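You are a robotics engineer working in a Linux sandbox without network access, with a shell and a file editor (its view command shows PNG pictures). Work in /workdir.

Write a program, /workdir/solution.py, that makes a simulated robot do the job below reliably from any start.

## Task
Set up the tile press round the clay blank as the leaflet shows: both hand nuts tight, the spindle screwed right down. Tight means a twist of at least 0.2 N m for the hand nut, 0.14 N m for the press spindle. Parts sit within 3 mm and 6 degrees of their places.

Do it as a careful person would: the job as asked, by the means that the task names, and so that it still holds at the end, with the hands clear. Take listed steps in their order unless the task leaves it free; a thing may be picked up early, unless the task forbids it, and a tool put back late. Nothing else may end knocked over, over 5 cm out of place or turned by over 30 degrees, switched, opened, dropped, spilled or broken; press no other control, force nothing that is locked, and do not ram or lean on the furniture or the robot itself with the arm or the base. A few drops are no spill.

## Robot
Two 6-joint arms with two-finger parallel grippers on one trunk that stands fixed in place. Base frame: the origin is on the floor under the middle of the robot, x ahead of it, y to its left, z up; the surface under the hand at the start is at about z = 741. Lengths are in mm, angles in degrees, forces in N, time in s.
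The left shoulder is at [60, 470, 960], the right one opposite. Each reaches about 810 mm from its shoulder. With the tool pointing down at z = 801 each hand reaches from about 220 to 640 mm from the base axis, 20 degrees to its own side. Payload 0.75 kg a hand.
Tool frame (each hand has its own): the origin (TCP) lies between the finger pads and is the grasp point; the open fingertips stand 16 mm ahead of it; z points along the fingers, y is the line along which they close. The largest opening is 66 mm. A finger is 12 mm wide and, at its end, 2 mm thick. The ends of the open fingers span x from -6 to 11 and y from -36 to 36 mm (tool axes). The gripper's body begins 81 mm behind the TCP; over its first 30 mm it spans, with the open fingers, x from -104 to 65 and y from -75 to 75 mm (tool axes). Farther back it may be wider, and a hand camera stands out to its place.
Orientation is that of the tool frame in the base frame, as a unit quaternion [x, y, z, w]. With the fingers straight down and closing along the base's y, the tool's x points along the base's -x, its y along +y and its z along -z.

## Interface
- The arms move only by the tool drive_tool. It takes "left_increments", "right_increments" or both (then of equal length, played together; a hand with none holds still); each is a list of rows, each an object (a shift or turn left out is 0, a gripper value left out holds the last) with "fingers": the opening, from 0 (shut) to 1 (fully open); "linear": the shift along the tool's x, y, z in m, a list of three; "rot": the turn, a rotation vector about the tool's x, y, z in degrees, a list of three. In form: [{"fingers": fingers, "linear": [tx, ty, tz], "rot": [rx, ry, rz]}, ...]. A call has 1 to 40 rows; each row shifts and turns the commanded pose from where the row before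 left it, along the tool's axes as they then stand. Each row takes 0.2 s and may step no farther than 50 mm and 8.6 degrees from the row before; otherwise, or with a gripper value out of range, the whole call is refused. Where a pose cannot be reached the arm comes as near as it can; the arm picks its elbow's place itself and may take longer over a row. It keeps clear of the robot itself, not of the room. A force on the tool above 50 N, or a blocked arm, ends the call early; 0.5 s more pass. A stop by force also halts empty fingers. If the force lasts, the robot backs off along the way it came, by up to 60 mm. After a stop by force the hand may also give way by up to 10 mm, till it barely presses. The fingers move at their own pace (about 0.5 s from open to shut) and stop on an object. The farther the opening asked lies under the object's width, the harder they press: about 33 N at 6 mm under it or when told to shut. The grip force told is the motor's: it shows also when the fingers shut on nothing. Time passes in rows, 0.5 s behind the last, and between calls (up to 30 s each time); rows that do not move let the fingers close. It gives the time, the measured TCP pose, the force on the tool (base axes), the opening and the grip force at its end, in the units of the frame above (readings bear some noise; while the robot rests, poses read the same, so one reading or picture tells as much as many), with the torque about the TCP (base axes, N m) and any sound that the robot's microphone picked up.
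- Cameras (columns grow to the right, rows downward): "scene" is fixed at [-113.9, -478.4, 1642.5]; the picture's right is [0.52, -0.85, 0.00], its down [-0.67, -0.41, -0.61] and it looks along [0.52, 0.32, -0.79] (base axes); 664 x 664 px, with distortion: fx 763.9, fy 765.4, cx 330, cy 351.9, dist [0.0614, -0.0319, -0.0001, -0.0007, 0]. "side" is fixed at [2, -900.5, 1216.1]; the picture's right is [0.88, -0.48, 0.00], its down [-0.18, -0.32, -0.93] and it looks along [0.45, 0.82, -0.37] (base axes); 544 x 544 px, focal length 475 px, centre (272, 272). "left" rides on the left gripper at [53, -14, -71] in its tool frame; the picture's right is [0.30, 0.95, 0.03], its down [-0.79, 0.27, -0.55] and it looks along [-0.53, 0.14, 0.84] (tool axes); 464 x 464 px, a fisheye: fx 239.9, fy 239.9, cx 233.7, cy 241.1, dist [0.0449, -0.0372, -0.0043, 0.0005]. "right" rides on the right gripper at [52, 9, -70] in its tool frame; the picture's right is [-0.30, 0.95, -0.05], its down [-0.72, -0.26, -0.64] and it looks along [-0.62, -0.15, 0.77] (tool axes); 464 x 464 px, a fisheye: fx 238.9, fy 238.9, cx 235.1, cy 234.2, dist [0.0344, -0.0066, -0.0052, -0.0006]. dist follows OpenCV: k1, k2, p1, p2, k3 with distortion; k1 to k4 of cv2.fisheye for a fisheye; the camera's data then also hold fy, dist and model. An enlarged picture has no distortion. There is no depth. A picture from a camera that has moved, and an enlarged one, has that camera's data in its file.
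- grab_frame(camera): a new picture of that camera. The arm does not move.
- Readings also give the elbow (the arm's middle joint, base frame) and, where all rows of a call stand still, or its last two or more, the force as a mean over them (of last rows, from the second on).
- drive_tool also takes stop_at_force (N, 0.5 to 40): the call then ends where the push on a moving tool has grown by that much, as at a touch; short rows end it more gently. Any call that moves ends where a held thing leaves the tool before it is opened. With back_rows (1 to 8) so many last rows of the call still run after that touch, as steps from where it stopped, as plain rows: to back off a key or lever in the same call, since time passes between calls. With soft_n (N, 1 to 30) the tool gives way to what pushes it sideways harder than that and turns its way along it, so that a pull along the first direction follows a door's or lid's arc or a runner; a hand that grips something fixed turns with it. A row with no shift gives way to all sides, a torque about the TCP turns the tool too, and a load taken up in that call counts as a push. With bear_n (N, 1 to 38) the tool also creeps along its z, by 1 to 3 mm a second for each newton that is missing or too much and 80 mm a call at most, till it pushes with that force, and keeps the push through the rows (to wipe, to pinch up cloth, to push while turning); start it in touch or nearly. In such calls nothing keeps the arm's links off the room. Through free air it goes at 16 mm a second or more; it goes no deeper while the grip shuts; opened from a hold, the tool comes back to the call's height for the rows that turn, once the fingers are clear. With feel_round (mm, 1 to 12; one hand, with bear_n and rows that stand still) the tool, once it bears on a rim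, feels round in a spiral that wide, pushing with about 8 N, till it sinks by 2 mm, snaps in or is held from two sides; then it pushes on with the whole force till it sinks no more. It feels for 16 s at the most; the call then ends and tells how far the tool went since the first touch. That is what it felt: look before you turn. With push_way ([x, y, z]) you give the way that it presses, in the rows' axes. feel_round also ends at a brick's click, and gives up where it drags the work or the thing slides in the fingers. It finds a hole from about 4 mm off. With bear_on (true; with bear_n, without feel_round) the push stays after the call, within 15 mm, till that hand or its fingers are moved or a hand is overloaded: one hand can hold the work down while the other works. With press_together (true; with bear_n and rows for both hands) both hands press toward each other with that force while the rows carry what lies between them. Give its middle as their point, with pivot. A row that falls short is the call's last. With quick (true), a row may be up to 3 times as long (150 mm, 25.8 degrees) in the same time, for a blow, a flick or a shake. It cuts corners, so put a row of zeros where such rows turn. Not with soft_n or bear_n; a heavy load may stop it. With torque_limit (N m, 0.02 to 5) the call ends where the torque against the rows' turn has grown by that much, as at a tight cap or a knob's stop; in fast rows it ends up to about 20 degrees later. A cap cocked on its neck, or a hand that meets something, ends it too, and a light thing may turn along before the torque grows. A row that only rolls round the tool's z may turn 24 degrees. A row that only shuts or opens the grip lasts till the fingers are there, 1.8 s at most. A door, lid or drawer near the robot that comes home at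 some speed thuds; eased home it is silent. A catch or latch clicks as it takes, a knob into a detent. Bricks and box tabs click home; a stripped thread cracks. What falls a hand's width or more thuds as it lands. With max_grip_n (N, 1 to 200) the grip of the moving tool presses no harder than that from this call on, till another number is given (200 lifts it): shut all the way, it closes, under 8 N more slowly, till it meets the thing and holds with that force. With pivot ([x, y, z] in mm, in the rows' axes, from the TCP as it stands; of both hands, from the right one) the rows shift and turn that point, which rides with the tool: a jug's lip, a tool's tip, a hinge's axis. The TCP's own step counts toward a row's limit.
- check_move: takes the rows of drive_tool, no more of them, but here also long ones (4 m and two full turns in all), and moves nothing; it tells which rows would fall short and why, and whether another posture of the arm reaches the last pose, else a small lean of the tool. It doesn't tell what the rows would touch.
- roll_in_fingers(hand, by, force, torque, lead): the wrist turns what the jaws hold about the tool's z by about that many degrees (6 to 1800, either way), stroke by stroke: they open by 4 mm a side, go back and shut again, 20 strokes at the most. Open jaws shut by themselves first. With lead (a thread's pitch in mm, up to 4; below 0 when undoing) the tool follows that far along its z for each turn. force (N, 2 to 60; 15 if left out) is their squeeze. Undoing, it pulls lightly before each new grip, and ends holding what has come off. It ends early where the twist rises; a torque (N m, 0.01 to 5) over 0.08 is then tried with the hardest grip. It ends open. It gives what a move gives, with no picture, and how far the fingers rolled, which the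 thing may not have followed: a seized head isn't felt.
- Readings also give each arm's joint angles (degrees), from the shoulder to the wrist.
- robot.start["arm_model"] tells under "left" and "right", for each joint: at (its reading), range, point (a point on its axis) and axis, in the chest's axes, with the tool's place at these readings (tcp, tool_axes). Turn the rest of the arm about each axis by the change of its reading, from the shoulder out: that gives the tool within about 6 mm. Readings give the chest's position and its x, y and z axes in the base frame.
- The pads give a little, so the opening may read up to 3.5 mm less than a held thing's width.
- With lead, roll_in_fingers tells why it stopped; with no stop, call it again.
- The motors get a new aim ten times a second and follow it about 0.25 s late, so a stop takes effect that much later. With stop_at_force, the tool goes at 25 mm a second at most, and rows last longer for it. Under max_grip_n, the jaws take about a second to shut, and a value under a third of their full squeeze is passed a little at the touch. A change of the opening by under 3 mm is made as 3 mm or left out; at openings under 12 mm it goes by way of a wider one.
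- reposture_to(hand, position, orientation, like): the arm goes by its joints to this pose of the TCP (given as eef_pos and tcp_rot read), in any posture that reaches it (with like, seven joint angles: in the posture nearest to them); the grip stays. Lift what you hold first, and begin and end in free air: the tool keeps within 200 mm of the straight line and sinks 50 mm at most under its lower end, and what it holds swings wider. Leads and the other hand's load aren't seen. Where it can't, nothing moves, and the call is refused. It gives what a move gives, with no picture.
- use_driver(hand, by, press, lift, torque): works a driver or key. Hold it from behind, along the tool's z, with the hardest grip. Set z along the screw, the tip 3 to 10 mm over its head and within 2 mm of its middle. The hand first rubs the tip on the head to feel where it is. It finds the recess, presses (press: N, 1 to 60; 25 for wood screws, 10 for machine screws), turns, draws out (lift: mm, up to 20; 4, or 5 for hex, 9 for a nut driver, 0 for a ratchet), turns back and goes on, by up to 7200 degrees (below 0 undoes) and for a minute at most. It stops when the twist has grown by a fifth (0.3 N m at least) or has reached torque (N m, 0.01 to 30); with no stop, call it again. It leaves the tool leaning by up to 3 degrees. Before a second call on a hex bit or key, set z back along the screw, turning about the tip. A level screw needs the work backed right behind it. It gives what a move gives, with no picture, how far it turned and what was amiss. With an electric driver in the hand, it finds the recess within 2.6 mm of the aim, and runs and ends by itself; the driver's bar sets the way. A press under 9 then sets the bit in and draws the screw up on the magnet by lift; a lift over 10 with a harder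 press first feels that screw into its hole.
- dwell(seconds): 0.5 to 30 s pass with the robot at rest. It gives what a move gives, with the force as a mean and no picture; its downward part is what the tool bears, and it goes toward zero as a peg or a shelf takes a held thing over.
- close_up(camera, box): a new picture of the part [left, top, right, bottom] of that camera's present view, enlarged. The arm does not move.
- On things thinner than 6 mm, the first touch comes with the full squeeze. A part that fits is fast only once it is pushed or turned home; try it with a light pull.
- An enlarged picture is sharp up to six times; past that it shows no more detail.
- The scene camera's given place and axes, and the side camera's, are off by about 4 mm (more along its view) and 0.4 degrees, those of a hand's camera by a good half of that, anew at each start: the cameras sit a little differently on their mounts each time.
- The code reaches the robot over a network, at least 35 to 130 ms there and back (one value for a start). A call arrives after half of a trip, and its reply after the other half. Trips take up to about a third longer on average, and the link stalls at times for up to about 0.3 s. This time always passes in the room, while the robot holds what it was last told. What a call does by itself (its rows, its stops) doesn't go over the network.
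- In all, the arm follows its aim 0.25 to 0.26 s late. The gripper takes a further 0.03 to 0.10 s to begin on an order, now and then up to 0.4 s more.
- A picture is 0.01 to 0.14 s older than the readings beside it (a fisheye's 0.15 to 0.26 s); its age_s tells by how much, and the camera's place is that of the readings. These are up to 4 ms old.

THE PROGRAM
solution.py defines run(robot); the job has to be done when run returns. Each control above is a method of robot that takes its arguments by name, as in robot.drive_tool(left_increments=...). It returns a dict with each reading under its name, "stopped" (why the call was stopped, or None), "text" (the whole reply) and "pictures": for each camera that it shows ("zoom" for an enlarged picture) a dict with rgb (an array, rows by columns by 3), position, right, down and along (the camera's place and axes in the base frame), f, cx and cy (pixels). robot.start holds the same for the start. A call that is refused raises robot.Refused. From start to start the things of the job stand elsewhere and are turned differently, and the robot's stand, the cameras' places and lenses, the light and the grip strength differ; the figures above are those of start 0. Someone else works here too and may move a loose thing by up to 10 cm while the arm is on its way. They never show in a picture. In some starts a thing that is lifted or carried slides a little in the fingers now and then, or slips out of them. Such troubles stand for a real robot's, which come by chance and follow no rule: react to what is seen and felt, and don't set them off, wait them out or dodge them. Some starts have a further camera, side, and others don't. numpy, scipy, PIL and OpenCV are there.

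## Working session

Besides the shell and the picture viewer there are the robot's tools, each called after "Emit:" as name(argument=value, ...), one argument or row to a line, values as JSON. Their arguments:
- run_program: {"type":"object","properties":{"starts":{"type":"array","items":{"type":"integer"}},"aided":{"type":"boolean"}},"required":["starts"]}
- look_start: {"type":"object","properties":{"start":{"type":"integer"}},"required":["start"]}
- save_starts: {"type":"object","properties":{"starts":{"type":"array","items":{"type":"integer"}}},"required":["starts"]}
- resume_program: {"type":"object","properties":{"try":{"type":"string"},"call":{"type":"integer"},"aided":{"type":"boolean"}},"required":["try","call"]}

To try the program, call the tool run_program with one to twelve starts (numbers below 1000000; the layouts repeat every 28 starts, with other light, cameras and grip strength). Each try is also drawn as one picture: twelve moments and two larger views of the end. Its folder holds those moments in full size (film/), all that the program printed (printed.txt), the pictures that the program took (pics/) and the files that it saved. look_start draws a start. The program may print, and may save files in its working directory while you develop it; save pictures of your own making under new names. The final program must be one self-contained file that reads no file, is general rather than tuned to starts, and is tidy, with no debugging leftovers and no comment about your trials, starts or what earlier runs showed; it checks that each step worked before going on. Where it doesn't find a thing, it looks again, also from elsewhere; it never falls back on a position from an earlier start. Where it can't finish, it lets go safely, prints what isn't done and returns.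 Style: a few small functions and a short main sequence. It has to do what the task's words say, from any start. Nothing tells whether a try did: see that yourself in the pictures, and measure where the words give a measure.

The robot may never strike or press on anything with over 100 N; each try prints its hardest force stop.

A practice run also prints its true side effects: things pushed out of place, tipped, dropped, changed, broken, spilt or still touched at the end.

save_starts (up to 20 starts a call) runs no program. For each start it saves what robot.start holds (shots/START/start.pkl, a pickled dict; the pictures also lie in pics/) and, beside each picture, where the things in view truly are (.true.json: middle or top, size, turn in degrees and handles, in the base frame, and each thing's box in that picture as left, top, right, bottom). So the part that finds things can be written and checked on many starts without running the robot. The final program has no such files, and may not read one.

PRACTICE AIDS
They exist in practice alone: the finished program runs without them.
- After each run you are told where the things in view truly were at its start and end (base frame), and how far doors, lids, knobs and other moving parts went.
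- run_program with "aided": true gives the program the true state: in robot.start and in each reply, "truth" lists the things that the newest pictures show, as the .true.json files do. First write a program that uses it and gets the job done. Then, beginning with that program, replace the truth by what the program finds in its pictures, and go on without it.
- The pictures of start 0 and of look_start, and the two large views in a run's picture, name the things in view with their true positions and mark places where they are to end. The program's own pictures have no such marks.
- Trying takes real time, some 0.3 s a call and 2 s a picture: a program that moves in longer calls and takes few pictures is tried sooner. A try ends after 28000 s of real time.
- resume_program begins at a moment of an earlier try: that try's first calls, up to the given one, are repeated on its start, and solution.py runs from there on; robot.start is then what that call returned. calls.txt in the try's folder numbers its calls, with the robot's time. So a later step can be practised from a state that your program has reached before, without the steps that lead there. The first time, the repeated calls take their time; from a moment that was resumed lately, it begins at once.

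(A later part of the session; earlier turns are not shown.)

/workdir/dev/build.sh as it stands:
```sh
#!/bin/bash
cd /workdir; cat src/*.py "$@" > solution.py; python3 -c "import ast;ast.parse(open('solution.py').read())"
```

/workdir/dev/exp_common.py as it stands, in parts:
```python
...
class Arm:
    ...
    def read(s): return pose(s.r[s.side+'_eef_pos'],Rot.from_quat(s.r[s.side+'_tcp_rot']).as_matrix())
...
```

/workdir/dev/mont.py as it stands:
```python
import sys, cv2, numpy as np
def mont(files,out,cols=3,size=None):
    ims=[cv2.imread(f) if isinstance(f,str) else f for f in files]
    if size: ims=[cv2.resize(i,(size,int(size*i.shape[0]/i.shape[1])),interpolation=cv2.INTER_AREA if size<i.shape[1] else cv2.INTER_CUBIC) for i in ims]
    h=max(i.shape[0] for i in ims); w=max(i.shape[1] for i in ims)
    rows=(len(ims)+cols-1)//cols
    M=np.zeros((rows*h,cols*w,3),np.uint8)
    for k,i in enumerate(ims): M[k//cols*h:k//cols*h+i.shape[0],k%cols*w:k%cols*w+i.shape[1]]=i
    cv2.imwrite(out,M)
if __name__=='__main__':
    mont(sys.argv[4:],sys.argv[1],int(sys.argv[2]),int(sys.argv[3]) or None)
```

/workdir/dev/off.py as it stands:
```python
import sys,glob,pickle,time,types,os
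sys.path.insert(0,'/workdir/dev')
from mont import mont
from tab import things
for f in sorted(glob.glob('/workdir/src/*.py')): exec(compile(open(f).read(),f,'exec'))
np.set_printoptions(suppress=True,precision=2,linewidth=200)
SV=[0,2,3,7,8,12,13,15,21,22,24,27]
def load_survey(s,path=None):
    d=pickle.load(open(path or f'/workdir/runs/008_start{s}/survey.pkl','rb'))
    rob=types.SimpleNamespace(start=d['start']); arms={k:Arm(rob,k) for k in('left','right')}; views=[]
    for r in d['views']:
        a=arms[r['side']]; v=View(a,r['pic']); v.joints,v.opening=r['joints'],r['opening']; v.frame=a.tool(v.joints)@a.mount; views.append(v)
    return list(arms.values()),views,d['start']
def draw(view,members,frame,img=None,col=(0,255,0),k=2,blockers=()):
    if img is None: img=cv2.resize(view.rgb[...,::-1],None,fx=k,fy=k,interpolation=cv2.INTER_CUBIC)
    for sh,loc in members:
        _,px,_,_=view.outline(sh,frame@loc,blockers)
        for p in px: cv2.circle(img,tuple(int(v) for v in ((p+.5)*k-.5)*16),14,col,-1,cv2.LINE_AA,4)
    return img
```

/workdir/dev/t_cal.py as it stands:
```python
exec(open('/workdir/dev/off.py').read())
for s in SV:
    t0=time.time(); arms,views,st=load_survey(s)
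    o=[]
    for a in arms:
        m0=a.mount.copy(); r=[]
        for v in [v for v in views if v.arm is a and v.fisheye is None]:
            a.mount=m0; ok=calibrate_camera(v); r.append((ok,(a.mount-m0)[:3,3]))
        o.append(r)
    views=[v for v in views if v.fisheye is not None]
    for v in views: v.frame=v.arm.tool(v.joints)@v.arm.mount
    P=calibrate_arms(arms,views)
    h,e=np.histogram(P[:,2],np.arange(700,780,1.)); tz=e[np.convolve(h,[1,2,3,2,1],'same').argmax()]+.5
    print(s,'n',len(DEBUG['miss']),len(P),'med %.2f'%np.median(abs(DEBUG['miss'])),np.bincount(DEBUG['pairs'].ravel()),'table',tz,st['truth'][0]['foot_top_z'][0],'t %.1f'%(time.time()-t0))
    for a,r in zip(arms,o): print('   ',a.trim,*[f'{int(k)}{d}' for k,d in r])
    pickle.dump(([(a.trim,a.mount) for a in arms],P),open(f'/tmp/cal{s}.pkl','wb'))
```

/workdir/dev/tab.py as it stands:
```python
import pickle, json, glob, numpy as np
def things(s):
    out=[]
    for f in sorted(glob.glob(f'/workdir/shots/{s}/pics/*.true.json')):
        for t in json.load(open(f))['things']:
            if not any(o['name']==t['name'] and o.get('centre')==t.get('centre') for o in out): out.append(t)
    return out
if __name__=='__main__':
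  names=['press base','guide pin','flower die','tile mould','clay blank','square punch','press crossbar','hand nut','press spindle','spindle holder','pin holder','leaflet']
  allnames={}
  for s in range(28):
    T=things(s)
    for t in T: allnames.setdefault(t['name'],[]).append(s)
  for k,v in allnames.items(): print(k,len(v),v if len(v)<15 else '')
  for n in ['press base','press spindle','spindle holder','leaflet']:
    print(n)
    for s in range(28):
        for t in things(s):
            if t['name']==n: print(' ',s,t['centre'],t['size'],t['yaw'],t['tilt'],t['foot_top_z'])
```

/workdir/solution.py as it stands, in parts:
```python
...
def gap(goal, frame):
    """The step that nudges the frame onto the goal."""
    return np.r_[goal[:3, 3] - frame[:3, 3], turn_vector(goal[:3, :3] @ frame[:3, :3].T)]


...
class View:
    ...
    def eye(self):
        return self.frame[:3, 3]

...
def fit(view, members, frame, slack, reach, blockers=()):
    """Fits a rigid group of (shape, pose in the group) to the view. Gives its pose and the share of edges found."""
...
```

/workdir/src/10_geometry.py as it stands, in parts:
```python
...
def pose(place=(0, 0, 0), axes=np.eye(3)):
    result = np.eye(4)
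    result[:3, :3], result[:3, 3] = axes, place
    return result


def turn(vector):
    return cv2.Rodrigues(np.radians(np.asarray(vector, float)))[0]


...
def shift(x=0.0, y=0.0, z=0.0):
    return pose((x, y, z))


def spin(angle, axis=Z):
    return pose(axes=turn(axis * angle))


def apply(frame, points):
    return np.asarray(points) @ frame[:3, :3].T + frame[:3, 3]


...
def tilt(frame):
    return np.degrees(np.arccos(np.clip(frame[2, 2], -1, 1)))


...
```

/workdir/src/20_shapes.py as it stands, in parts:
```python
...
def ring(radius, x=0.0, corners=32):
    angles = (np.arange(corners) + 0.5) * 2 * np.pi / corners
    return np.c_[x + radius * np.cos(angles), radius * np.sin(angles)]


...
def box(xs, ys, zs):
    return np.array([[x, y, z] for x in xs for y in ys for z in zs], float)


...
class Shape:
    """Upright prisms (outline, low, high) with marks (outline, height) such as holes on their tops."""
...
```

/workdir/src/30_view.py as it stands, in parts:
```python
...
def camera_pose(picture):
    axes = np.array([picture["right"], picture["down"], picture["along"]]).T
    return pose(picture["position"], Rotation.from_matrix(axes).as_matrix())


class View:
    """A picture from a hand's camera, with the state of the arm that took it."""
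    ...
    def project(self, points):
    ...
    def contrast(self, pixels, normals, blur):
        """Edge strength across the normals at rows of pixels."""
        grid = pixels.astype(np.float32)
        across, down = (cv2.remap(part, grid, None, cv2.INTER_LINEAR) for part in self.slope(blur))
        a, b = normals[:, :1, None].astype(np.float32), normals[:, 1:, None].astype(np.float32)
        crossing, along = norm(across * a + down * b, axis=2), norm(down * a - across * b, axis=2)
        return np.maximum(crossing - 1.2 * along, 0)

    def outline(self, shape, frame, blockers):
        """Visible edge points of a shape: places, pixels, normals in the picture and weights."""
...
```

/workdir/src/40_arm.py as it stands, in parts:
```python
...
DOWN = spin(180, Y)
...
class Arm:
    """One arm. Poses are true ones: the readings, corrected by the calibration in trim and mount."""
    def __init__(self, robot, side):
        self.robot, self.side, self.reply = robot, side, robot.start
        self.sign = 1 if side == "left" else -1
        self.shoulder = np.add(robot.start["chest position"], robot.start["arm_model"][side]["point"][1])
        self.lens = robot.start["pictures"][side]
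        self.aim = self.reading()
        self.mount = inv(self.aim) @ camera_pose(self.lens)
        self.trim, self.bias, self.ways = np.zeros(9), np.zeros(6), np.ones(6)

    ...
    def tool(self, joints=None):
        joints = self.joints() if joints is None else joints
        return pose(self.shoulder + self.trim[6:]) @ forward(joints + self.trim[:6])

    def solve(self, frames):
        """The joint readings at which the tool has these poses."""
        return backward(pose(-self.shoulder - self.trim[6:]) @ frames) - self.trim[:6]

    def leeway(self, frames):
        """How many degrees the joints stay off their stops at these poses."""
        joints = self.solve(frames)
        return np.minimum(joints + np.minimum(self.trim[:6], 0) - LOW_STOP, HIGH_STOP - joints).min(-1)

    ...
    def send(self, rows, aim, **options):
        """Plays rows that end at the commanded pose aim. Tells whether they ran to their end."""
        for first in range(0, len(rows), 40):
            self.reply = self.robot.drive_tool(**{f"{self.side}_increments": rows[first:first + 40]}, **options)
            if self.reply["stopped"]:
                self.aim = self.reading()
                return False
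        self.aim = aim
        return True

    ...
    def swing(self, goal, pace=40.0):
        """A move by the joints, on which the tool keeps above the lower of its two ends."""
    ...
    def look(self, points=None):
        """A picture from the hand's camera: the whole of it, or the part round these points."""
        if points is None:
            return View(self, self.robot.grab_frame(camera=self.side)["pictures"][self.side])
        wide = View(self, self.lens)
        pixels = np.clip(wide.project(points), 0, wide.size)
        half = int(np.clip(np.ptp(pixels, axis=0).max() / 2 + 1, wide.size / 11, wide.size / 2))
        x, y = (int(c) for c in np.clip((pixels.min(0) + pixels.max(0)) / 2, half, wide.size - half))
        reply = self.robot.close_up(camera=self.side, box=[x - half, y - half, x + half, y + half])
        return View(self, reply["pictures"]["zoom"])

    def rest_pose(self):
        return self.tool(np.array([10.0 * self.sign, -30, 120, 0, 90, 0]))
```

View /tmp/v/a.png

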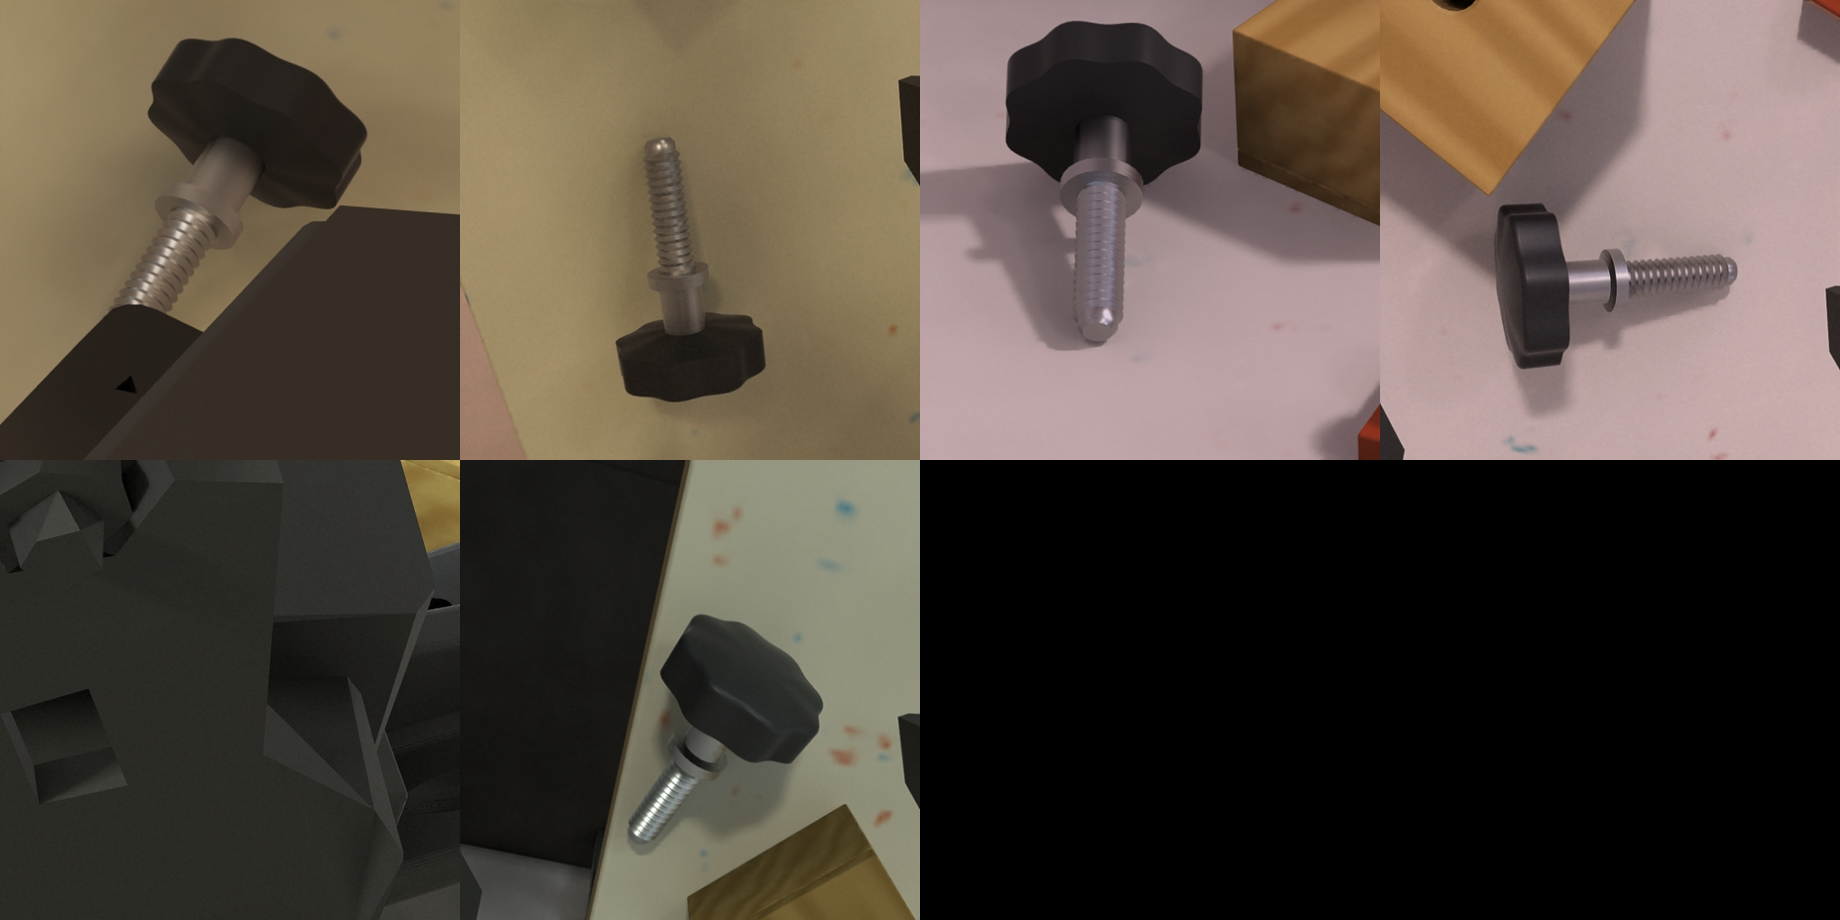

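```bash
cd /workdir && cat > /tmp/t.py <<'EOF'
exec(open('/workdir/dev/off.py').read())
def lobes(r,d):
    a=np.radians(np.arange(0,360,7.5)); q=r-d+d*np.cos(8*a); return np.c_[q*np.cos(a),q*np.sin(a)]@turn(Z*22.5)[:2,:2]
def mk(p): 
    return Shape([(ring(p['tr'],corners=16),0,p['t0']),(ring(p['r'],corners=24),p['t0'],p['c0']),(ring(p['cr']),p['c0'],p['c1']),(ring(p['nr']),p['c1'],p['k0']),(lobes(p['R'],p['d']),p['k0'],p['k1'])],
      walls=[(ring(p['r']),0,p['c0']),(ring(p['cr']),p['c0'],p['c1']),(ring(p['nr']),p['c1'],p['k0']),(ring(p['R']-2*p['d']),p['k0'],p['k1'])])
p=dict(tr=3.5,t0=3,r=5.8,c0=44,c1=48,cr=10,nr=7,k0=63,k1=79,R=25,d=1.3)
D=[]
for s in (0,14,17):
    L=pickle.load(open(f'runs/005_start{s}/log.pkl','rb')); st=L[0]['start']
    sc=[t for t in things(s) if t['name']=='press base'][0]['size'][0]/200
    t=[t for t in things(s) if t['name']=='press spindle'][0]; print(sc,t)
    r=[r for r in L if r['tag']=='press spindle' and r['cam']!='scene'][0]
    a=Arm(types.SimpleNamespace(start=st),r['side']); v=View(a,r['pic']); v.frame=camera_pose(r['pic'])
    v.frame[:3,3]=t['centre']+(v.eye-t['centre'])/sc
    best=None; sh=mk(p)
    for yaw in range(0,360,20):
        F=pose(t['centre'])@spin(yaw)@spin(73,Y)@shift(z=-40)
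        pts,px,nn,w=v.outline(sh,F,()); i=np.linspace(0,len(px)-1,120).astype(int); g=box(range(-30,31,1),range(-30,31,1),[0])
        c=v.contrast(v.project(pts[i][:,None]+g),nn[i],2.5); q=(c**2/(c**2+40)).sum(0)
        if best is None or q.max()>best[0]: best=(q.max(),pose(g[q.argmax()])@F)
    F,q=fit(v,[(sh,np.eye(4))],best[1],[10,10,4,10,10,20],5); print(q,tilt(F)); D.append([v,F,sc])
def cost(p):
    sh=mk(p); tot=0
    for d in D:
        v,F=d[:2]; pts,px,nn,w=v.outline(sh,F,()); c=v.contrast(px[:,None],nn,1.6)[:,0]; tot+=(w*np.log1p(c)).sum()/w.sum()
    return tot
for it in range(5):
    for k in p:
        if k in('t0',): continue
        p[k]=max((p[k]+e for e in (-1,-.5,-.2,0,.2,.5,1)),key=lambda x:cost({**p,k:x}))
    for d in D: d[1],q=fit(d[0],[(mk(p),np.eye(4))],d[1],[10,10,1,10,10,20],2)
    print({k:round(x,1) for k,x in p.items()},[(round(tilt(d[1]),1),d[1][2,:3]) for d in D])
mont([draw(d[0],[(mk(p),np.eye(4))],d[1]) for d in D],'/tmp/v/a.png',3,660)
EOF
python3 /tmp/t.py
```

```text
0.935 {'name': 'press spindle', 'centre': [655.0, -404.0, 756.0], 'size': [45.0, 45.0, 74.0], 'yaw': -132.0, 'tilt': 73, 'foot_top_z': [717.0, 794.0]}
0.4364614030130739 73.56307541501654
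0.99 {'name': 'press spindle', 'centre': [517.0, -265.0, 753.0], 'size': [48.0, 48.0, 79.0], 'yaw': 158.0, 'tilt': 73, 'foot_top_z': [711.0, 795.0], 'box': [13, 178, 51, 203]}
0.40868376651406596 74.71832695811074
1.0 {'name': 'press spindle', 'centre': [460.0, -260.0, 761.0], 'size': [48.0, 48.0, 79.0], 'yaw': 23.0, 'tilt': 73, 'foot_top_z': [722.0, 800.0], 'box': [19, 109, 50, 145]}
0.6072334132171201 76.03512306869764
{'tr': 2.5, 't0': 3, 'r': 5.3, 'c0': 44.2, 'c1': 47.5, 'cr': 9.8, 'nr': 6.8, 'k0': 64, 'k1': 78.8, 'R': 25.5, 'd': 1.3} [(np.float64(74.6), array([-0.96, -0.06,  0.26])), (np.float64(74.5), array([-0.96,  0.06,  0.27])), (np.float64(76.6), array([-0.96, -0.15,  0.23]))]
{'tr': 1.5, 't0': 3, 'r': 5.3, 'c0': 44.2, 'c1': 47.3, 'cr': 9.8, 'nr': 6.6, 'k0': 64.5, 'k1': 78.8, 'R': 25.5, 'd': 1.1} [(np.float64(76.0), array([-0.97, -0.06,  0.24])), (np.float64(74.4), array([-0.96,  0.05,  0.27])), (np.float64(76.8), array([-0.96, -0.16,  0.23]))]
{'tr': 1.0, 't0': 3, 'r': 5.3, 'c0': 44.4, 'c1': 47.3, 'cr': 9.8, 'nr': 6.6, 'k0': 64.7, 'k1': 78.8, 'R': 25.3, 'd': 1.1} [(np.float64(76.7), array([-0.97, -0.08,  0.23])), (np.float64(74.4), array([-0.96,  0.05,  0.27])), (np.float64(76.6), array([-0.96, -0.14,  0.23]))]/workdir/src/20_shapes.py:63: RuntimeWarning: invalid value encountered in divide
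  return np.c_[points, np.tile(np.r_[(end - start) / length, face_a, face_b, smooth, weight], (count, 1))]
numpy/linalg/_linalg.py:2431: RuntimeWarning: invalid value encountered in det
  r = _umath_linalg.det(a, signature=signature)
Traceback (most recent call last):
  File "/tmp/t.py", line 32, in <module>
    for d in D: d[1],q=fit(d[0],[(mk(p),np.eye(4))],d[1],[10,10,1,10,10,20],2)
                       ~~~^^^^^^^^^^^^^^^^^^^^^^^^^^^^^^^^^^^^^^^^^^^^^^^^^^^^
  File "/workdir/src/30_view.py", line 123, in fit
    frame = nudged(frame, np.linalg.solve(matrix + stiffness, vector + stiffness @ gap(start, frame)))
                                                                                   ~~~^^^^^^^^^^^^^^
  File "/workdir/src/10_geometry.py", line 48, in gap
    return np.r_[goal[:3, 3] - frame[:3, 3], turn_vector(goal[:3, :3] @ frame[:3, :3].T)]
                                             ~~~~~~~~~~~^^^^^^^^^^^^^^^^^^^^^^^^^^^^^^^^
  File "/workdir/src/10_geometry.py", line 26, in turn_vector
    return Rotation.from_matrix(axes[:3, :3]).as_rotvec(degrees=True)
           ~~~~~~~~~~~~~~~~~~~~^^^^^^^^^^^^^^
  File "scipy/spatial/transform/_rotation.pyx", line 1159, in scipy.spatial.transform._rotation.Rotation.from_matrix
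numpy.linalg.LinAlgError: SVD did not converge
```

View /tmp/v/a.png

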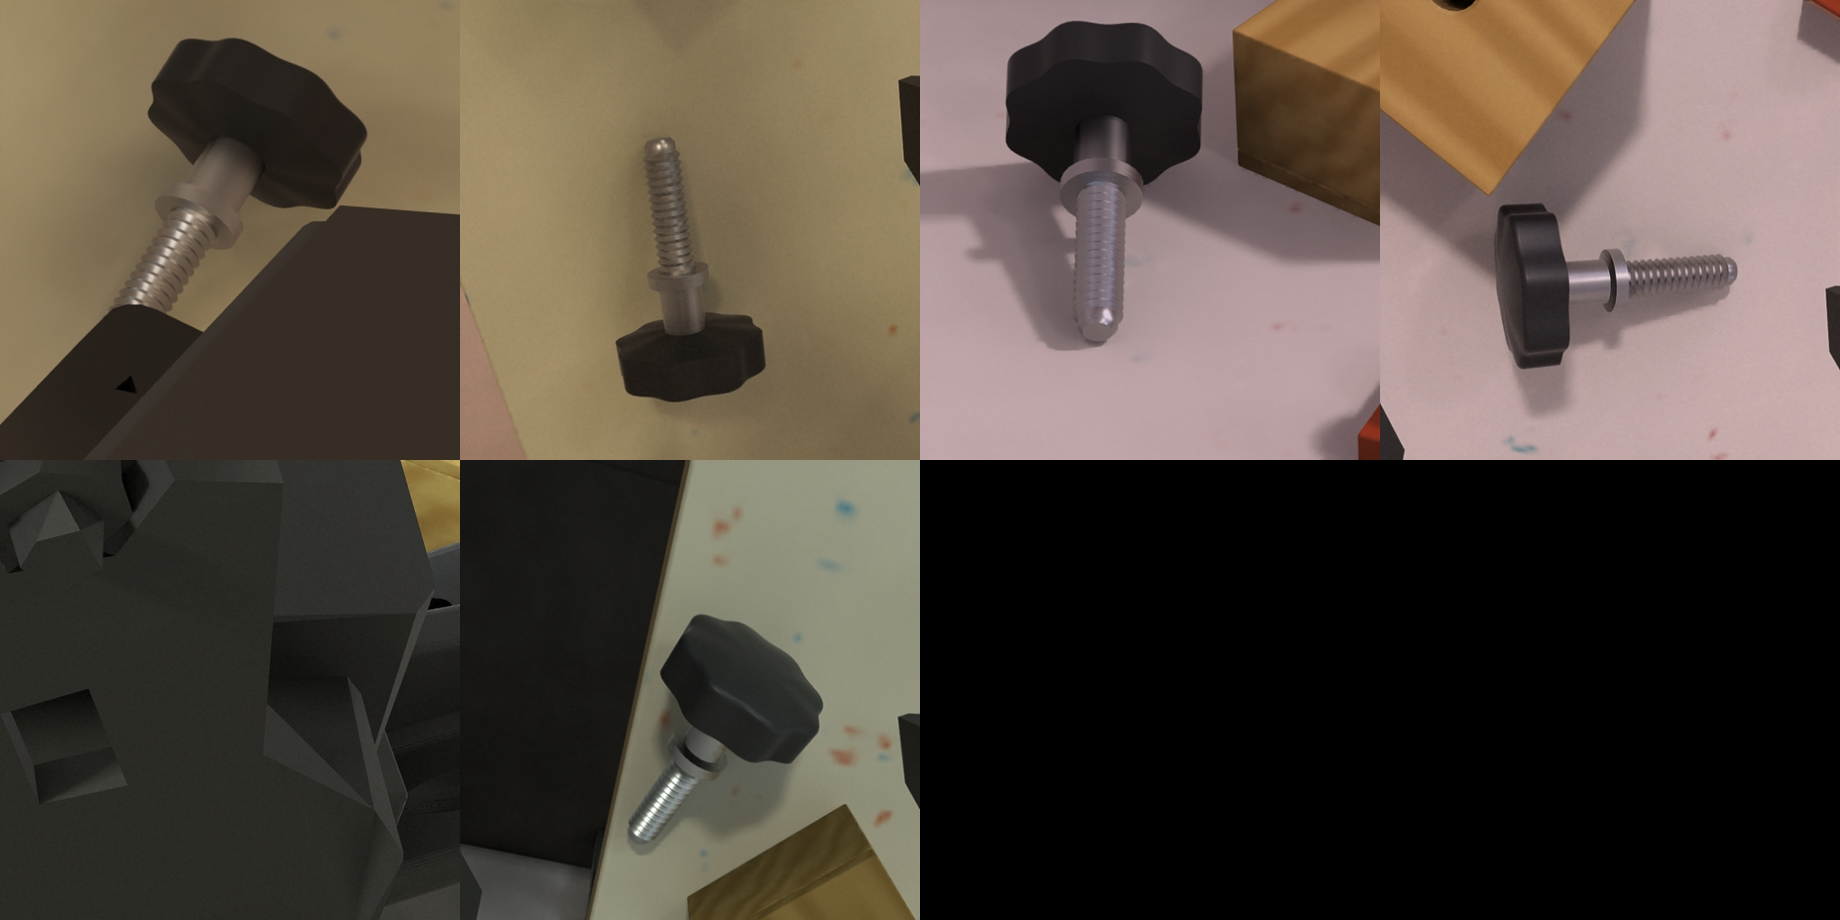

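```bash
cd /workdir && python3 - <<'EOF'
s=open('/workdir/src/40_arm.py').read()
s=s.replace('''        if points is None:
            return View(self, self.robot.grab_frame(camera=self.side)["pictures"][self.side])
''','''        if not self.rested:
            self.reply, self.rested = self.robot.dwell(seconds=0.5), True
        if points is None:
            return View(self, self.robot.grab_frame(camera=self.side)["pictures"][self.side])
''')
s=s.replace('''        self.robot, self.side, self.reply = robot, side, robot.start
''','''        self.robot, self.side, self.reply, self.rested = robot, side, robot.start, False
''')
s=s.replace('''        for first in range(0, len(rows), 40):
''','''        self.rested = False
        for first in range(0, len(rows), 40):
''')
open('/workdir/src/40_arm.py','w').write(s)
EOF
cat > dev/x_survey.py <<'EOF'

import pickle
SURVEY = [(330, 300, 990, 0, 0, 0), (520, 320, 990, 40, 0, -12), (500, 200, 960, -150, 0, 0), (520, 40, 980, -70, -18, -18),
          (400, 90, 940, -90, 0, 0), (300, 40, 980, 30, -15, 12), (400, 200, 930, 100, 10, -18)]
def survey_poses(arm):
    for x, y, z, yaw, roll, pitch in SURVEY:
        yield pose((x, y * arm.sign, z), turn((roll * arm.sign, pitch, 0))) @ spin(yaw * arm.sign) @ DOWN
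def run(robot):
    np.set_printoptions(suppress=True,linewidth=200,precision=2); log=open('log.txt','w')
    arms=[Arm(robot,s) for s in ('left','right')]; out=[]
    for a in arms: a.swing(a.rest_pose())
    for a in arms:
        for k,T in enumerate(survey_poses(a)):
            a.swing(T); print('survey',gap(T,a.tool()),a.reply['stopped'],file=log)
            vs=[a.look()]; print('      ',gap(T,a.tool()),a.bias,file=log)
            if k in(0,): vs.append(a.look(apply(a.tool(),box((0,10),(-40,40),(-10,20)))))
            for v in vs: out.append(dict(side=a.side,joints=v.joints,opening=v.opening,pic=dict(rgb=v.rgb,f=v.focal[0],fy=v.focal[1],cx=v.centre[0],cy=v.centre[1],model=None if v.fisheye is None else 'fisheye',dist=v.fisheye)))
        a.swing(a.rest_pose())
    r=robot.grab_frame(camera='left'); print(list(r),r['text'],file=log)
    pickle.dump(dict(start=robot.start,views=out),open('survey.pkl','wb')); log.close()
EOF
dev/build.sh dev/x_survey.py; python3 -c "
exec(open('dev/off.py').read()); exec(open('dev/x_survey.py').read())
arms,_,_=load_survey(0)
for T in survey_poses(arms[0]): print(arms[0].solve(T),arms[0].leeway(T))"
```

```text
[-32.21  -5.87 110.27   0.    75.6  -32.21] 48.402279143582376
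[-19.73  17.62  80.49   4.27  70.62 -60.75] 50.37526644157268
[-31.54  33.89  59.15  -0.    86.96 118.46] 34.11032441541696
[-42.77  41.83  44.99  -1.03  67.75  27.4 ] 20.98812374326269
[-48.19  32.82  64.83  -0.    82.35  41.81] 35.179610880850234
[-53.43  23.6   74.51 -19.02  77.52 -79.99] 44.40226860580263
[ -47.52   15.21   97.69   22.39   63.93 -156.9 ] 16.103909470904938
```

Emit:
run_program(
  starts=[1,4,5,7,9,14,18,26],
  aided=true,
)

```text
start 1: the program ran to its end; ended at 74 s after 49 calls; force stops 0; side effects: none; picture: runs/010_start1/film.png
truly, at the start (base frame, mm): press base middle [492.0, 138.0, 806.0], turned -41.0 degrees; guide pin middle [290.0, 263.0, 773.0], turned 55.0 degrees; guide pin middle [298.0, 226.0, 773.0], turned -46.0 degrees; flower die middle [365.0, 464.0, 753.0], turned -167.0 degrees; tile mould middle [476.0, 347.0, 756.0], turned -17.0 degrees; clay blank middle [360.0, 368.0, 752.0], turned -114.0 degrees; square punch middle [503.0, -29.0, 760.0], turned 32.0 degrees; press crossbar middle [321.0, 99.0, 756.0], turned -77.0 degrees; hand nut middle [336.0, -95.0, 754.0], turned -5.0 degrees; hand nut middle [354.0, -140.0, 754.0], turned -66.0 degrees; press spindle middle [418.0, -137.0, 762.0], turned -180.0 degrees; spindle holder middle [551.0, -127.0, 766.0], turned -71.0 degrees; pin holder middle [294.0, 245.0, 756.0], turned -78.0 degrees; folded orange t-shirt middle [413.0, 669.0, 777.0]
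truly, at the end (base frame, mm): press base middle [492.0, 138.0, 806.0], turned -41.0 degrees; guide pin middle [290.0, 263.0, 773.0], turned 55.0 degrees; guide pin middle [298.0, 226.0, 773.0], turned -46.0 degrees; flower die middle [365.0, 464.0, 753.0], turned -167.0 degrees; tile mould middle [476.0, 347.0, 756.0], turned -17.0 degrees; clay blank middle [360.0, 368.0, 752.0], turned -114.0 degrees; square punch middle [503.0, -29.0, 760.0], turned 32.0 degrees; press crossbar middle [321.0, 99.0, 756.0], turned -77.0 degrees; hand nut middle [336.0, -95.0, 754.0], turned -5.0 degrees; hand nut middle [354.0, -140.0, 754.0], turned -66.0 degrees; press spindle middle [418.0, -137.0, 762.0], turned -180.0 degrees; folded orange t-shirt middle [413.0, 669.0, 777.0]; folded orange t-shirt middle [405.0, 667.0, 757.0]; pin holder middle [294.0, 245.0, 756.0], turned -78.0 degrees

start 4: the program ran to its end; ended at 74 s after 49 calls; force stops 0; side effects: none; picture: runs/010_start4/film.png
truly, at the start (base frame, mm): press base middle [411.0, 57.0, 794.0], turned 114.0 degrees; guide pin middle [256.0, 241.0, 761.0], turned -128.0 degrees; guide pin middle [270.0, 206.0, 761.0], turned -109.0 degrees; flower die middle [468.0, 279.0, 741.0], turned 65.0 degrees; tile mould middle [570.0, 84.0, 744.0], turned -163.0 degrees; clay blank middle [433.0, 434.0, 740.0], turned -168.0 degrees; square punch middle [580.0, -144.0, 748.0], turned 172.0 degrees; press crossbar middle [253.0, -94.0, 744.0], turned 104.0 degrees; hand nut middle [334.0, -119.0, 742.0], turned -103.0 degrees; hand nut middle [354.0, -233.0, 742.0], turned -85.0 degrees; press spindle middle [490.0, -192.0, 750.0], turned 139.0 degrees; pin holder middle [263.0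, 224.0, 744.0], turned -68.0 degrees; spindle holder middle [498.0, -137.0, 754.0], turned -100.0 degrees
truly, at the end (base frame, mm): press base middle [411.0, 57.0, 794.0], turned 114.0 degrees; guide pin middle [256.0, 241.0, 761.0], turned -128.0 degrees; guide pin middle [270.0, 206.0, 761.0], turned -109.0 degrees; flower die middle [468.0, 279.0, 741.0], turned 65.0 degrees; tile mould middle [570.0, 84.0, 744.0], turned -163.0 degrees; clay blank middle [433.0, 434.0, 740.0], turned -168.0 degrees; square punch middle [580.0, -144.0, 748.0], turned 172.0 degrees; press crossbar middle [253.0, -94.0, 744.0], turned 104.0 degrees; hand nut middle [334.0, -119.0, 742.0], turned -103.0 degrees; hand nut middle [354.0, -233.0, 742.0], turned -85.0 degrees; press spindle middle [490.0, -192.0, 750.0], turned 139.0 degrees; folded orange t-shirt middle [357.0, 632.0, 764.0]; folded orange t-shirt middle [353.0, 625.0, 744.0]; pin holder middle [263.0, 224.0, 744.0], turned -68.0 degrees

start 5: the program ran to its end; ended at 71 s after 49 calls; force stops 0; side effects: none; picture: runs/010_start5/film.png
truly, at the start (base frame, mm): press base middle [496.0, 100.0, 791.0], turned -155.0 degrees; guide pin middle [280.0, 278.0, 758.0], turned -81.0 degrees; guide pin middle [286.0, 240.0, 758.0], turned -81.0 degrees; flower die middle [551.0, 248.0, 737.0], turned -70.0 degrees; tile mould middle [411.0, 235.0, 740.0], turned 159.0 degrees; clay blank middle [364.0, 333.0, 736.0], turned -90.0 degrees; square punch middle [354.0, -100.0, 744.0], turned -172.0 degrees; press crossbar middle [314.0, 89.0, 740.0], turned 81.0 degrees; hand nut middle [408.0, -55.0, 738.0], turned -67.0 degrees; hand nut middle [423.0, -130.0, 738.0], turned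 50.0 degrees; press spindle middle [583.0, -67.0, 746.0], turned -75.0 degrees; pin holder middle [283.0, 259.0, 740.0], turned -81.0 degrees; spindle holder middle [518.0, -111.0, 764.0], turned -43.0 degrees; leaflet middle [754.0, 188.0, 866.0], turned -87.0 degrees
truly, at the end (base frame, mm): press base middle [496.0, 100.0, 791.0], turned -155.0 degrees; guide pin middle [280.0, 278.0, 758.0], turned -81.0 degrees; guide pin middle [286.0, 240.0, 758.0], turned -81.0 degrees; flower die middle [551.0, 248.0, 737.0], turned -70.0 degrees; tile mould middle [411.0, 235.0, 740.0], turned 159.0 degrees; clay blank middle [364.0, 333.0, 736.0], turned -90.0 degrees; square punch middle [354.0, -100.0, 744.0], turned -172.0 degrees; press crossbar middle [314.0, 89.0, 740.0], turned 81.0 degrees; hand nut middle [408.0, -55.0, 738.0], turned -67.0 degrees; hand nut middle [423.0, -130.0, 738.0], turned 50.0 degrees; press spindle middle [583.0, -67.0, 746.0], turned -75.0 degrees; folded orange t-shirt middle [400.0, 717.0, 760.0]; pin holder middle [283.0, 259.0, 740.0], turned -81.0 degrees; folded orange t-shirt middle [400.0, 708.0, 740.0]

start 7: the program ran to its end; ended at 71 s after 49 calls; force stops 0; side effects: none; picture: runs/010_start7/film.png
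truly, at the start (base frame, mm): press base middle [480.0, 13.0, 793.0], turned -88.0 degrees; guide pin middle [332.0, 142.0, 759.0], turned -80.0 degrees; guide pin middle [340.0, 103.0, 759.0], turned 2.0 degrees; flower die middle [604.0, 34.0, 738.0], turned 134.0 degrees; tile mould middle [481.0, 163.0, 741.0], turned -6.0 degrees; clay blank middle [387.0, 270.0, 737.0], turned 135.0 degrees; square punch middle [613.0, -77.0, 745.0], turned 92.0 degrees; press crossbar middle [352.0, -126.0, 741.0], turned 62.0 degrees; hand nut middle [452.0, -195.0, 739.0], turned 93.0 degrees; hand nut middle [332.0, -269.0, 739.0], turned 142.0 degrees; press spindle middle [499.0, -269.0, 747.0], turned -65.0 degrees; spindle holder middle [554.0, -256.0, 751.0], turned -57.0 degrees; pin holder middle [336.0, 122.0, 741.0], turned -79.0 degrees
truly, at the end (base frame, mm): press base middle [480.0, 13.0, 793.0], turned -88.0 degrees; guide pin middle [332.0, 142.0, 759.0], turned -80.0 degrees; guide pin middle [340.0, 103.0, 759.0], turned 2.0 degrees; flower die middle [604.0, 34.0, 738.0], turned 134.0 degrees; tile mould middle [481.0, 163.0, 741.0], turned -6.0 degrees; clay blank middle [387.0, 270.0, 737.0], turned 135.0 degrees; square punch middle [613.0, -77.0, 745.0], turned 92.0 degrees; press crossbar middle [352.0, -126.0, 741.0], turned 62.0 degrees; hand nut middle [452.0, -195.0, 739.0], turned 93.0 degrees; hand nut middle [332.0, -269.0, 739.0], turned 142.0 degrees; press spindle middle [499.0, -269.0, 747.0], turned -65.0 degrees; folded orange t-shirt middle [435.0, 523.0, 761.0]; folded orange t-shirt middle [437.0, 515.0, 741.0]

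start 9: the program ran to its end; ended at 71 s after 49 calls; force stops 0; side effects: none; picture: runs/010_start9/film.png
truly, at the start (base frame, mm): press base middle [518.0, 22.0, 799.0], turned -91.0 degrees; guide pin middle [327.0, 292.0, 765.0], turned -62.0 degrees; guide pin middle [346.0, 257.0, 765.0], turned -62.0 degrees; flower die middle [570.0, 299.0, 744.0], turned 83.0 degrees; tile mould middle [427.0, 273.0, 747.0], turned 124.0 degrees; clay blank middle [346.0, 421.0, 743.0], turned 148.0 degrees; square punch middle [613.0, -166.0, 751.0], turned 158.0 degrees; press crossbar middle [334.0, 61.0, 747.0], turned 110.0 degrees; hand nut middle [357.0, -79.0, 745.0], turned -10.0 degrees; hand nut middle [283.0, -160.0, 745.0], turned 157.0 degrees; press spindle middle [393.0, -158.0, 753.0], turned 105.0 degrees; pin holder middle [336.0, 275.0, 747.0], turned -62.0 degrees; spindle holder middle [521.0, -135.0, 772.0], turned -96.0 degrees
truly, at the end (base frame, mm): press base middle [518.0, 22.0, 799.0], turned -91.0 degrees; guide pin middle [327.0, 292.0, 765.0], turned -62.0 degrees; guide pin middle [346.0, 257.0, 765.0], turned -62.0 degrees; flower die middle [570.0, 299.0, 744.0], turned 83.0 degrees; tile mould middle [427.0, 273.0, 747.0], turned 124.0 degrees; clay blank middle [346.0, 421.0, 743.0], turned 148.0 degrees; square punch middle [613.0, -166.0, 751.0], turned 158.0 degrees; press crossbar middle [334.0, 61.0, 747.0], turned 110.0 degrees; hand nut middle [357.0, -79.0, 745.0], turned -10.0 degrees; hand nut middle [283.0, -160.0, 745.0], turned 157.0 degrees; press spindle middle [393.0, -158.0, 753.0], turned 105.0 degrees; folded orange t-shirt middle [405.0, 673.0, 767.0]; folded orange t-shirt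 middle [405.0, 664.0, 747.0]; pin holder middle [336.0, 275.0, 747.0], turned -62.0 degrees

start 14: the program ran to its end; ended at 73 s after 49 calls; force stops 0; side effects: none; picture: runs/010_start14/film.png
truly, at the start (base frame, mm): press base middle [404.0, -15.0, 799.0], turned -99.0 degrees; guide pin middle [291.0, 74.0, 765.0], turned 19.0 degrees; guide pin middle [271.0, 39.0, 765.0], turned 174.0 degrees; flower die middle [490.0, 148.0, 744.0], turned 132.0 degrees; tile mould middle [552.0, 53.0, 747.0], turned 27.0 degrees; clay blank middle [324.0, 270.0, 743.0], turned -73.0 degrees; square punch middle [417.0, -202.0, 751.0], turned 165.0 degrees; press crossbar middle [259.0, -121.0, 747.0], turned -98.0 degrees; hand nut middle [350.0, -268.0, 745.0], turned 84.0 degrees; hand nut middle [216.0, -330.0, 745.0], turned -144.0 degrees; press spindle middle [517.0, -265.0, 753.0], turned 158.0 degrees; pin holder middle [281.0, 57.0, 747.0], turned -120.0 degrees; spindle holder middle [444.0, -320.0, 757.0], turned -121.0 degrees
truly, at the end (base frame, mm): press base middle [404.0, -15.0, 799.0], turned -99.0 degrees; guide pin middle [291.0, 74.0, 765.0], turned 19.0 degrees; guide pin middle [271.0, 39.0, 765.0], turned 174.0 degrees; flower die middle [490.0, 148.0, 744.0], turned 132.0 degrees; tile mould middle [552.0, 53.0, 747.0], turned 27.0 degrees; clay blank middle [324.0, 270.0, 743.0], turned -73.0 degrees; square punch middle [417.0, -202.0, 751.0], turned 165.0 degrees; press crossbar middle [259.0, -121.0, 747.0], turned -98.0 degrees; hand nut middle [350.0, -268.0, 745.0], turned 84.0 degrees; hand nut middle [216.0, -330.0, 745.0], turned -144.0 degrees; press spindle middle [517.0, -265.0, 753.0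], turned 158.0 degrees; folded orange t-shirt middle [483.0, 498.0, 767.0]; folded orange t-shirt middle [481.0, 490.0, 747.0]; spindle holder middle [444.0, -320.0, 757.0], turned -121.0 degrees

start 18: the program ran to its end; ended at 73 s after 49 calls; force stops 0; side effects: none; picture: runs/010_start18/film.png
truly, at the start (base frame, mm): press base middle [565.0, -4.0, 796.0], turned 130.0 degrees; guide pin middle [463.0, 126.0, 763.0], turned 115.0 degrees; guide pin middle [438.0, 98.0, 763.0], turned 44.0 degrees; flower die middle [356.0, 274.0, 743.0], turned 84.0 degrees; tile mould middle [511.0, 253.0, 746.0], turned -65.0 degrees; clay blank middle [465.0, 341.0, 742.0], turned 80.0 degrees; square punch middle [337.0, 3.0, 750.0], turned 25.0 degrees; press crossbar middle [411.0, -36.0, 746.0], turned 88.0 degrees; hand nut middle [370.0, -171.0, 744.0], turned -81.0 degrees; hand nut middle [323.0, -184.0, 744.0], turned -34.0 degrees; press spindle middle [493.0, -278.0, 752.0], turned -47.0 degrees; spindle holder middle [549.0, -230.0, 770.0], turned 130.0 degrees; pin holder middle [451.0, 112.0, 746.0], turned -133.0 degrees
truly, at the end (base frame, mm): press base middle [565.0, -4.0, 796.0], turned 130.0 degrees; guide pin middle [463.0, 126.0, 763.0], turned 115.0 degrees; guide pin middle [438.0, 98.0, 763.0], turned 44.0 degrees; flower die middle [356.0, 274.0, 743.0], turned 84.0 degrees; tile mould middle [511.0, 253.0, 746.0], turned -65.0 degrees; clay blank middle [465.0, 341.0, 742.0], turned 80.0 degrees; square punch middle [337.0, 3.0, 750.0], turned 25.0 degrees; press crossbar middle [411.0, -36.0, 746.0], turned 88.0 degrees; hand nut middle [370.0, -171.0, 744.0], turned -81.0 degrees; hand nut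 middle [323.0, -184.0, 744.0], turned -34.0 degrees; press spindle middle [493.0, -278.0, 752.0], turned -47.0 degrees; folded orange t-shirt middle [398.0, 581.0, 767.0]; folded orange t-shirt middle [393.0, 574.0, 747.0]

start 26: the program ran to its end; ended at 73 s after 49 calls; force stops 0; side effects: none; picture: runs/010_start26/film.png
truly, at the start (base frame, mm): press base middle [594.0, 15.0, 806.0], turned 43.0 degrees; guide pin middle [349.0, 109.0, 774.0], turned -71.0 degrees; guide pin middle [362.0, 74.0, 774.0], turned -71.0 degrees; flower die middle [651.0, 207.0, 753.0], turned 96.0 degrees; tile mould middle [466.0, 251.0, 757.0], turned 5.0 degrees; clay blank middle [536.0, -214.0, 752.0], turned -35.0 degrees; square punch middle [387.0, -205.0, 760.0], turned 163.0 degrees; press crossbar middle [421.0, -59.0, 756.0], turned -117.0 degrees; hand nut middle [348.0, 199.0, 755.0], turned 124.0 degrees; hand nut middle [441.0, -320.0, 755.0], turned 125.0 degrees; press spindle middle [618.0, -140.0, 762.0], turned -70.0 degrees; pin holder middle [355.0, 91.0, 757.0], turned -71.0 degrees; spindle holder middle [637.0, -241.0, 780.0], turned -29.0 degrees
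truly, at the end (base frame, mm): press base middle [594.0, 15.0, 806.0], turned 43.0 degrees; guide pin middle [349.0, 109.0, 774.0], turned -71.0 degrees; guide pin middle [362.0, 74.0, 774.0], turned -71.0 degrees; flower die middle [651.0, 207.0, 753.0], turned 96.0 degrees; tile mould middle [466.0, 251.0, 757.0], turned 5.0 degrees; clay blank middle [536.0, -214.0, 752.0], turned -35.0 degrees; square punch middle [387.0, -205.0, 760.0], turned 163.0 degrees; press crossbar middle [421.0, -59.0, 756.0], turned -117.0 degrees; hand nut middle [348.0, 199.0, 755.0], turned 124.0 degrees; hand nut middle [441.0, -320.0, 755.0], turned 125.0 degrees; press spindle middle [618.0, -140.0, 762.0], turned -70.0 degrees; folded orange t-shirt middle [446.0, 500.0, 777.0]; folded orange t-shirt middle [437.0, 499.0, 757.0]
```

```bash
cd /workdir && tail -22 runs/010_start1/log.txt | cut -c1-600; sed -i 's/^SV=.*/SV=[1,4,5,7,9,14,18,26]/; s/008_start/010_start/' dev/off.py; python3 dev/t_cal.py
```

```text
       [-2.8   0.8   0.2  -0.35 -0.03  0.  ] [-0.05  0.33 -0.44  0.05  0.34 -0.04]
survey [ 0.8   1.9  -0.3   0.16  0.49 -0.16] None
       [ 1.3   1.3  -0.5  -0.08  0.41 -0.16] [-0.14  0.29 -0.38  0.13  0.19 -0.19]
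survey [-2.1  -1.2  -0.9  -0.26  0.58 -0.01] None
       [-2.   -1.1  -1.   -0.23  0.47  0.  ] [-0.13  0.26 -0.43  0.32  0.22 -0.22]
survey [ 2.1   0.   -0.9   0.17 -0.14  0.04] None
       [ 2.   -0.3  -0.8   0.23 -0.05  0.14] [-0.16  0.15 -0.34  0.24  0.22 -0.21]
survey [-0.2  -2.3   2.5  -0.34 -0.11 -0.23] None
       [-1.4  -2.7   2.7  -0.23 -0.   -0.23] [-0.16  0.02  0.09  0.46 -0.24 -0.2 ]
survey [ 0.9   0.6   1.5  -0.29 -0.41 -0.06] None
       [ 0.8   1.1   1.4  -0.16 -0.34  0.06] [-0.23  0.03  0.15  0.61 -0.23 -0.31]
survey [-0.5   0.1  -1.2   0.3  -0.2   0.27] None
       [-0.5   0.1  -1.2   0.3  -0.2   0.27] [-0.22  0.14 -0.11  0.57  0.02 -0.22]
survey [ 0.9  -0.6   0.1   0.21 -0.13 -0.3 ] None
       [ 0.9  -0.6   0.    0.12 -0.04 -0.2 ] [-0.2   0.19 -0.22  0.58  0.15 -0.29]
survey [-1.   -2.1  -4.   -0.16  0.81 -0.08] None
       [-0.6  -1.7  -3.6  -0.08  0.73 -0.08] [-0.12  0.15 -0.38  0.42  0.15 -0.21]
survey [-1.5   0.8  -1.6   0.02  0.51  0.14] None
       [-1.4   0.7  -1.7   0.02  0.51  0.14] [-0.13  0.08 -0.38  0.29  0.13 -0.17]
survey [ 1.9  -0.4  -1.3  -0.36 -0.12  0.09] None
       [ 1.8   0.1  -1.2  -0.17  0.04  0.03] [-0.1  -0.03 -0.32  0.4   0.12 -0.15]
['stopped', 'text', 'taken', 'truth', 'pictures'] taken
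1 n 894 436 med 1.04 [128 146 180 124 133 163 128 110  21  91 132 144 229  59] table 747.5 747.0 t 3.4
    [ 0.39 -0.02 -0.24 -0.11  0.26  5.52  0.11 -0.28  0.4 ] 1[ 2.4   0.65 -1.54]
    [ 0.39  0.65 -1.13 -1.27  0.1   0.69 -0.11  0.28 -0.4 ] 1[ 7.48  0.69 -5.18]
4 n 1677 792 med 1.09 [189 278 344 301 237 282 228 153 160 244 243 241 351 103] table 735.5 735.0 t 5.0
    [-0.45  0.35  1.23  1.42 -2.77 -0.28 -0.05 -0.92  1.02] 1[ 1.25  0.59 -2.61]
    [ 0.07  1.16 -1.06 -1.31  1.27 -0.34  0.05  0.92 -1.02] 1[ 1.18 -2.55  0.35]
5 n 974 408 med 1.25 [ 95  97 194 122 178 239 137 105  17 133 143 177 254  57] table 726.5 731.0 t 3.6
    [ 0.41 -0.74  0.57  1.98  0.61 -1.42  0.08  0.04 -5.02] 1[-3.36  0.73  2.88]
    [ 0.14  0.76 -0.78  0.96 -1.22  1.15 -0.08 -0.04  5.02] 1[0.15 0.13 1.71]
7 n 1574 666 med 1.32 [155 130 250 257 187 182 152 202 217 333 333 247 367 136] table 734.5 732.0 t 4.3
    [-0.32  0.3  -0.42  2.7   1.26  0.33 -0.05  0.54  1.34] 1[-0.98  1.66  0.04]
    [-0.03 -0.8   1.18  2.   -2.26  4.62  0.05 -0.54 -1.34] 1[-0.02 -3.39 -0.24]
9 n 1225 616 med 0.99 [180 247 253 288 226 237 204  65  45 144 124 144 193 100] table 731.5 737.0 t 4.4
    [-1.16  0.63 -0.15  3.99 -0.58  2.02 -0.09 -2.24 -3.29] 1[-0.89 -1.11  1.08]
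    [ 0.48  1.   -0.12 -1.66 -0.63 -0.58  0.09  2.24  3.29] 1[-2.05 -2.16  1.1 ]
14 n 2025 938 med 1.15 [185 197 352 410 374 406 219 185 198 291 354 279 374 226] table 735.5 737.0 t 5.3
    [-1.64  0.79 -0.47  3.14 -3.06  1.88 -0.28 -0.65  1.68] 1[ 0.54 -1.09 -3.78]
    [-0.4  -0.19  0.38 -0.66 -0.28  0.35  0.28  0.65 -1.68] 1[1.24 0.68 2.14]
18 n 1426 505 med 1.67 [241 184 261 229 223 332 155 176  93 191 180 217 244 126] table 735.5 737.0 t 4.7
    [-1.41  0.06  0.15  2.1  -1.42 -2.58 -0.17  1.74 -1.71] 1[ 2.89  1.48 -5.7 ]
    [ 0.2  -0.39  1.01 -2.76  0.92 -0.25  0.17 -1.74  1.71] 1[-1.16 -2.24 -2.77]
26 n 725 292 med 1.46 [ 78  84 130 108 114 161  92  82  56 122  80 111 150  82] table 751.5 747.0 t 3.3
    [-0.31 -0.66 -0.13  1.01  0.35 -1.62 -0.04 -0.77 -2.07] 1[-3.94 -0.22  5.17]
    [ 0.05 -0.09 -0.54 -1.73  0.66 -2.72  0.04  0.77  2.07] 1[-1.43 -0.21  0.75]
```

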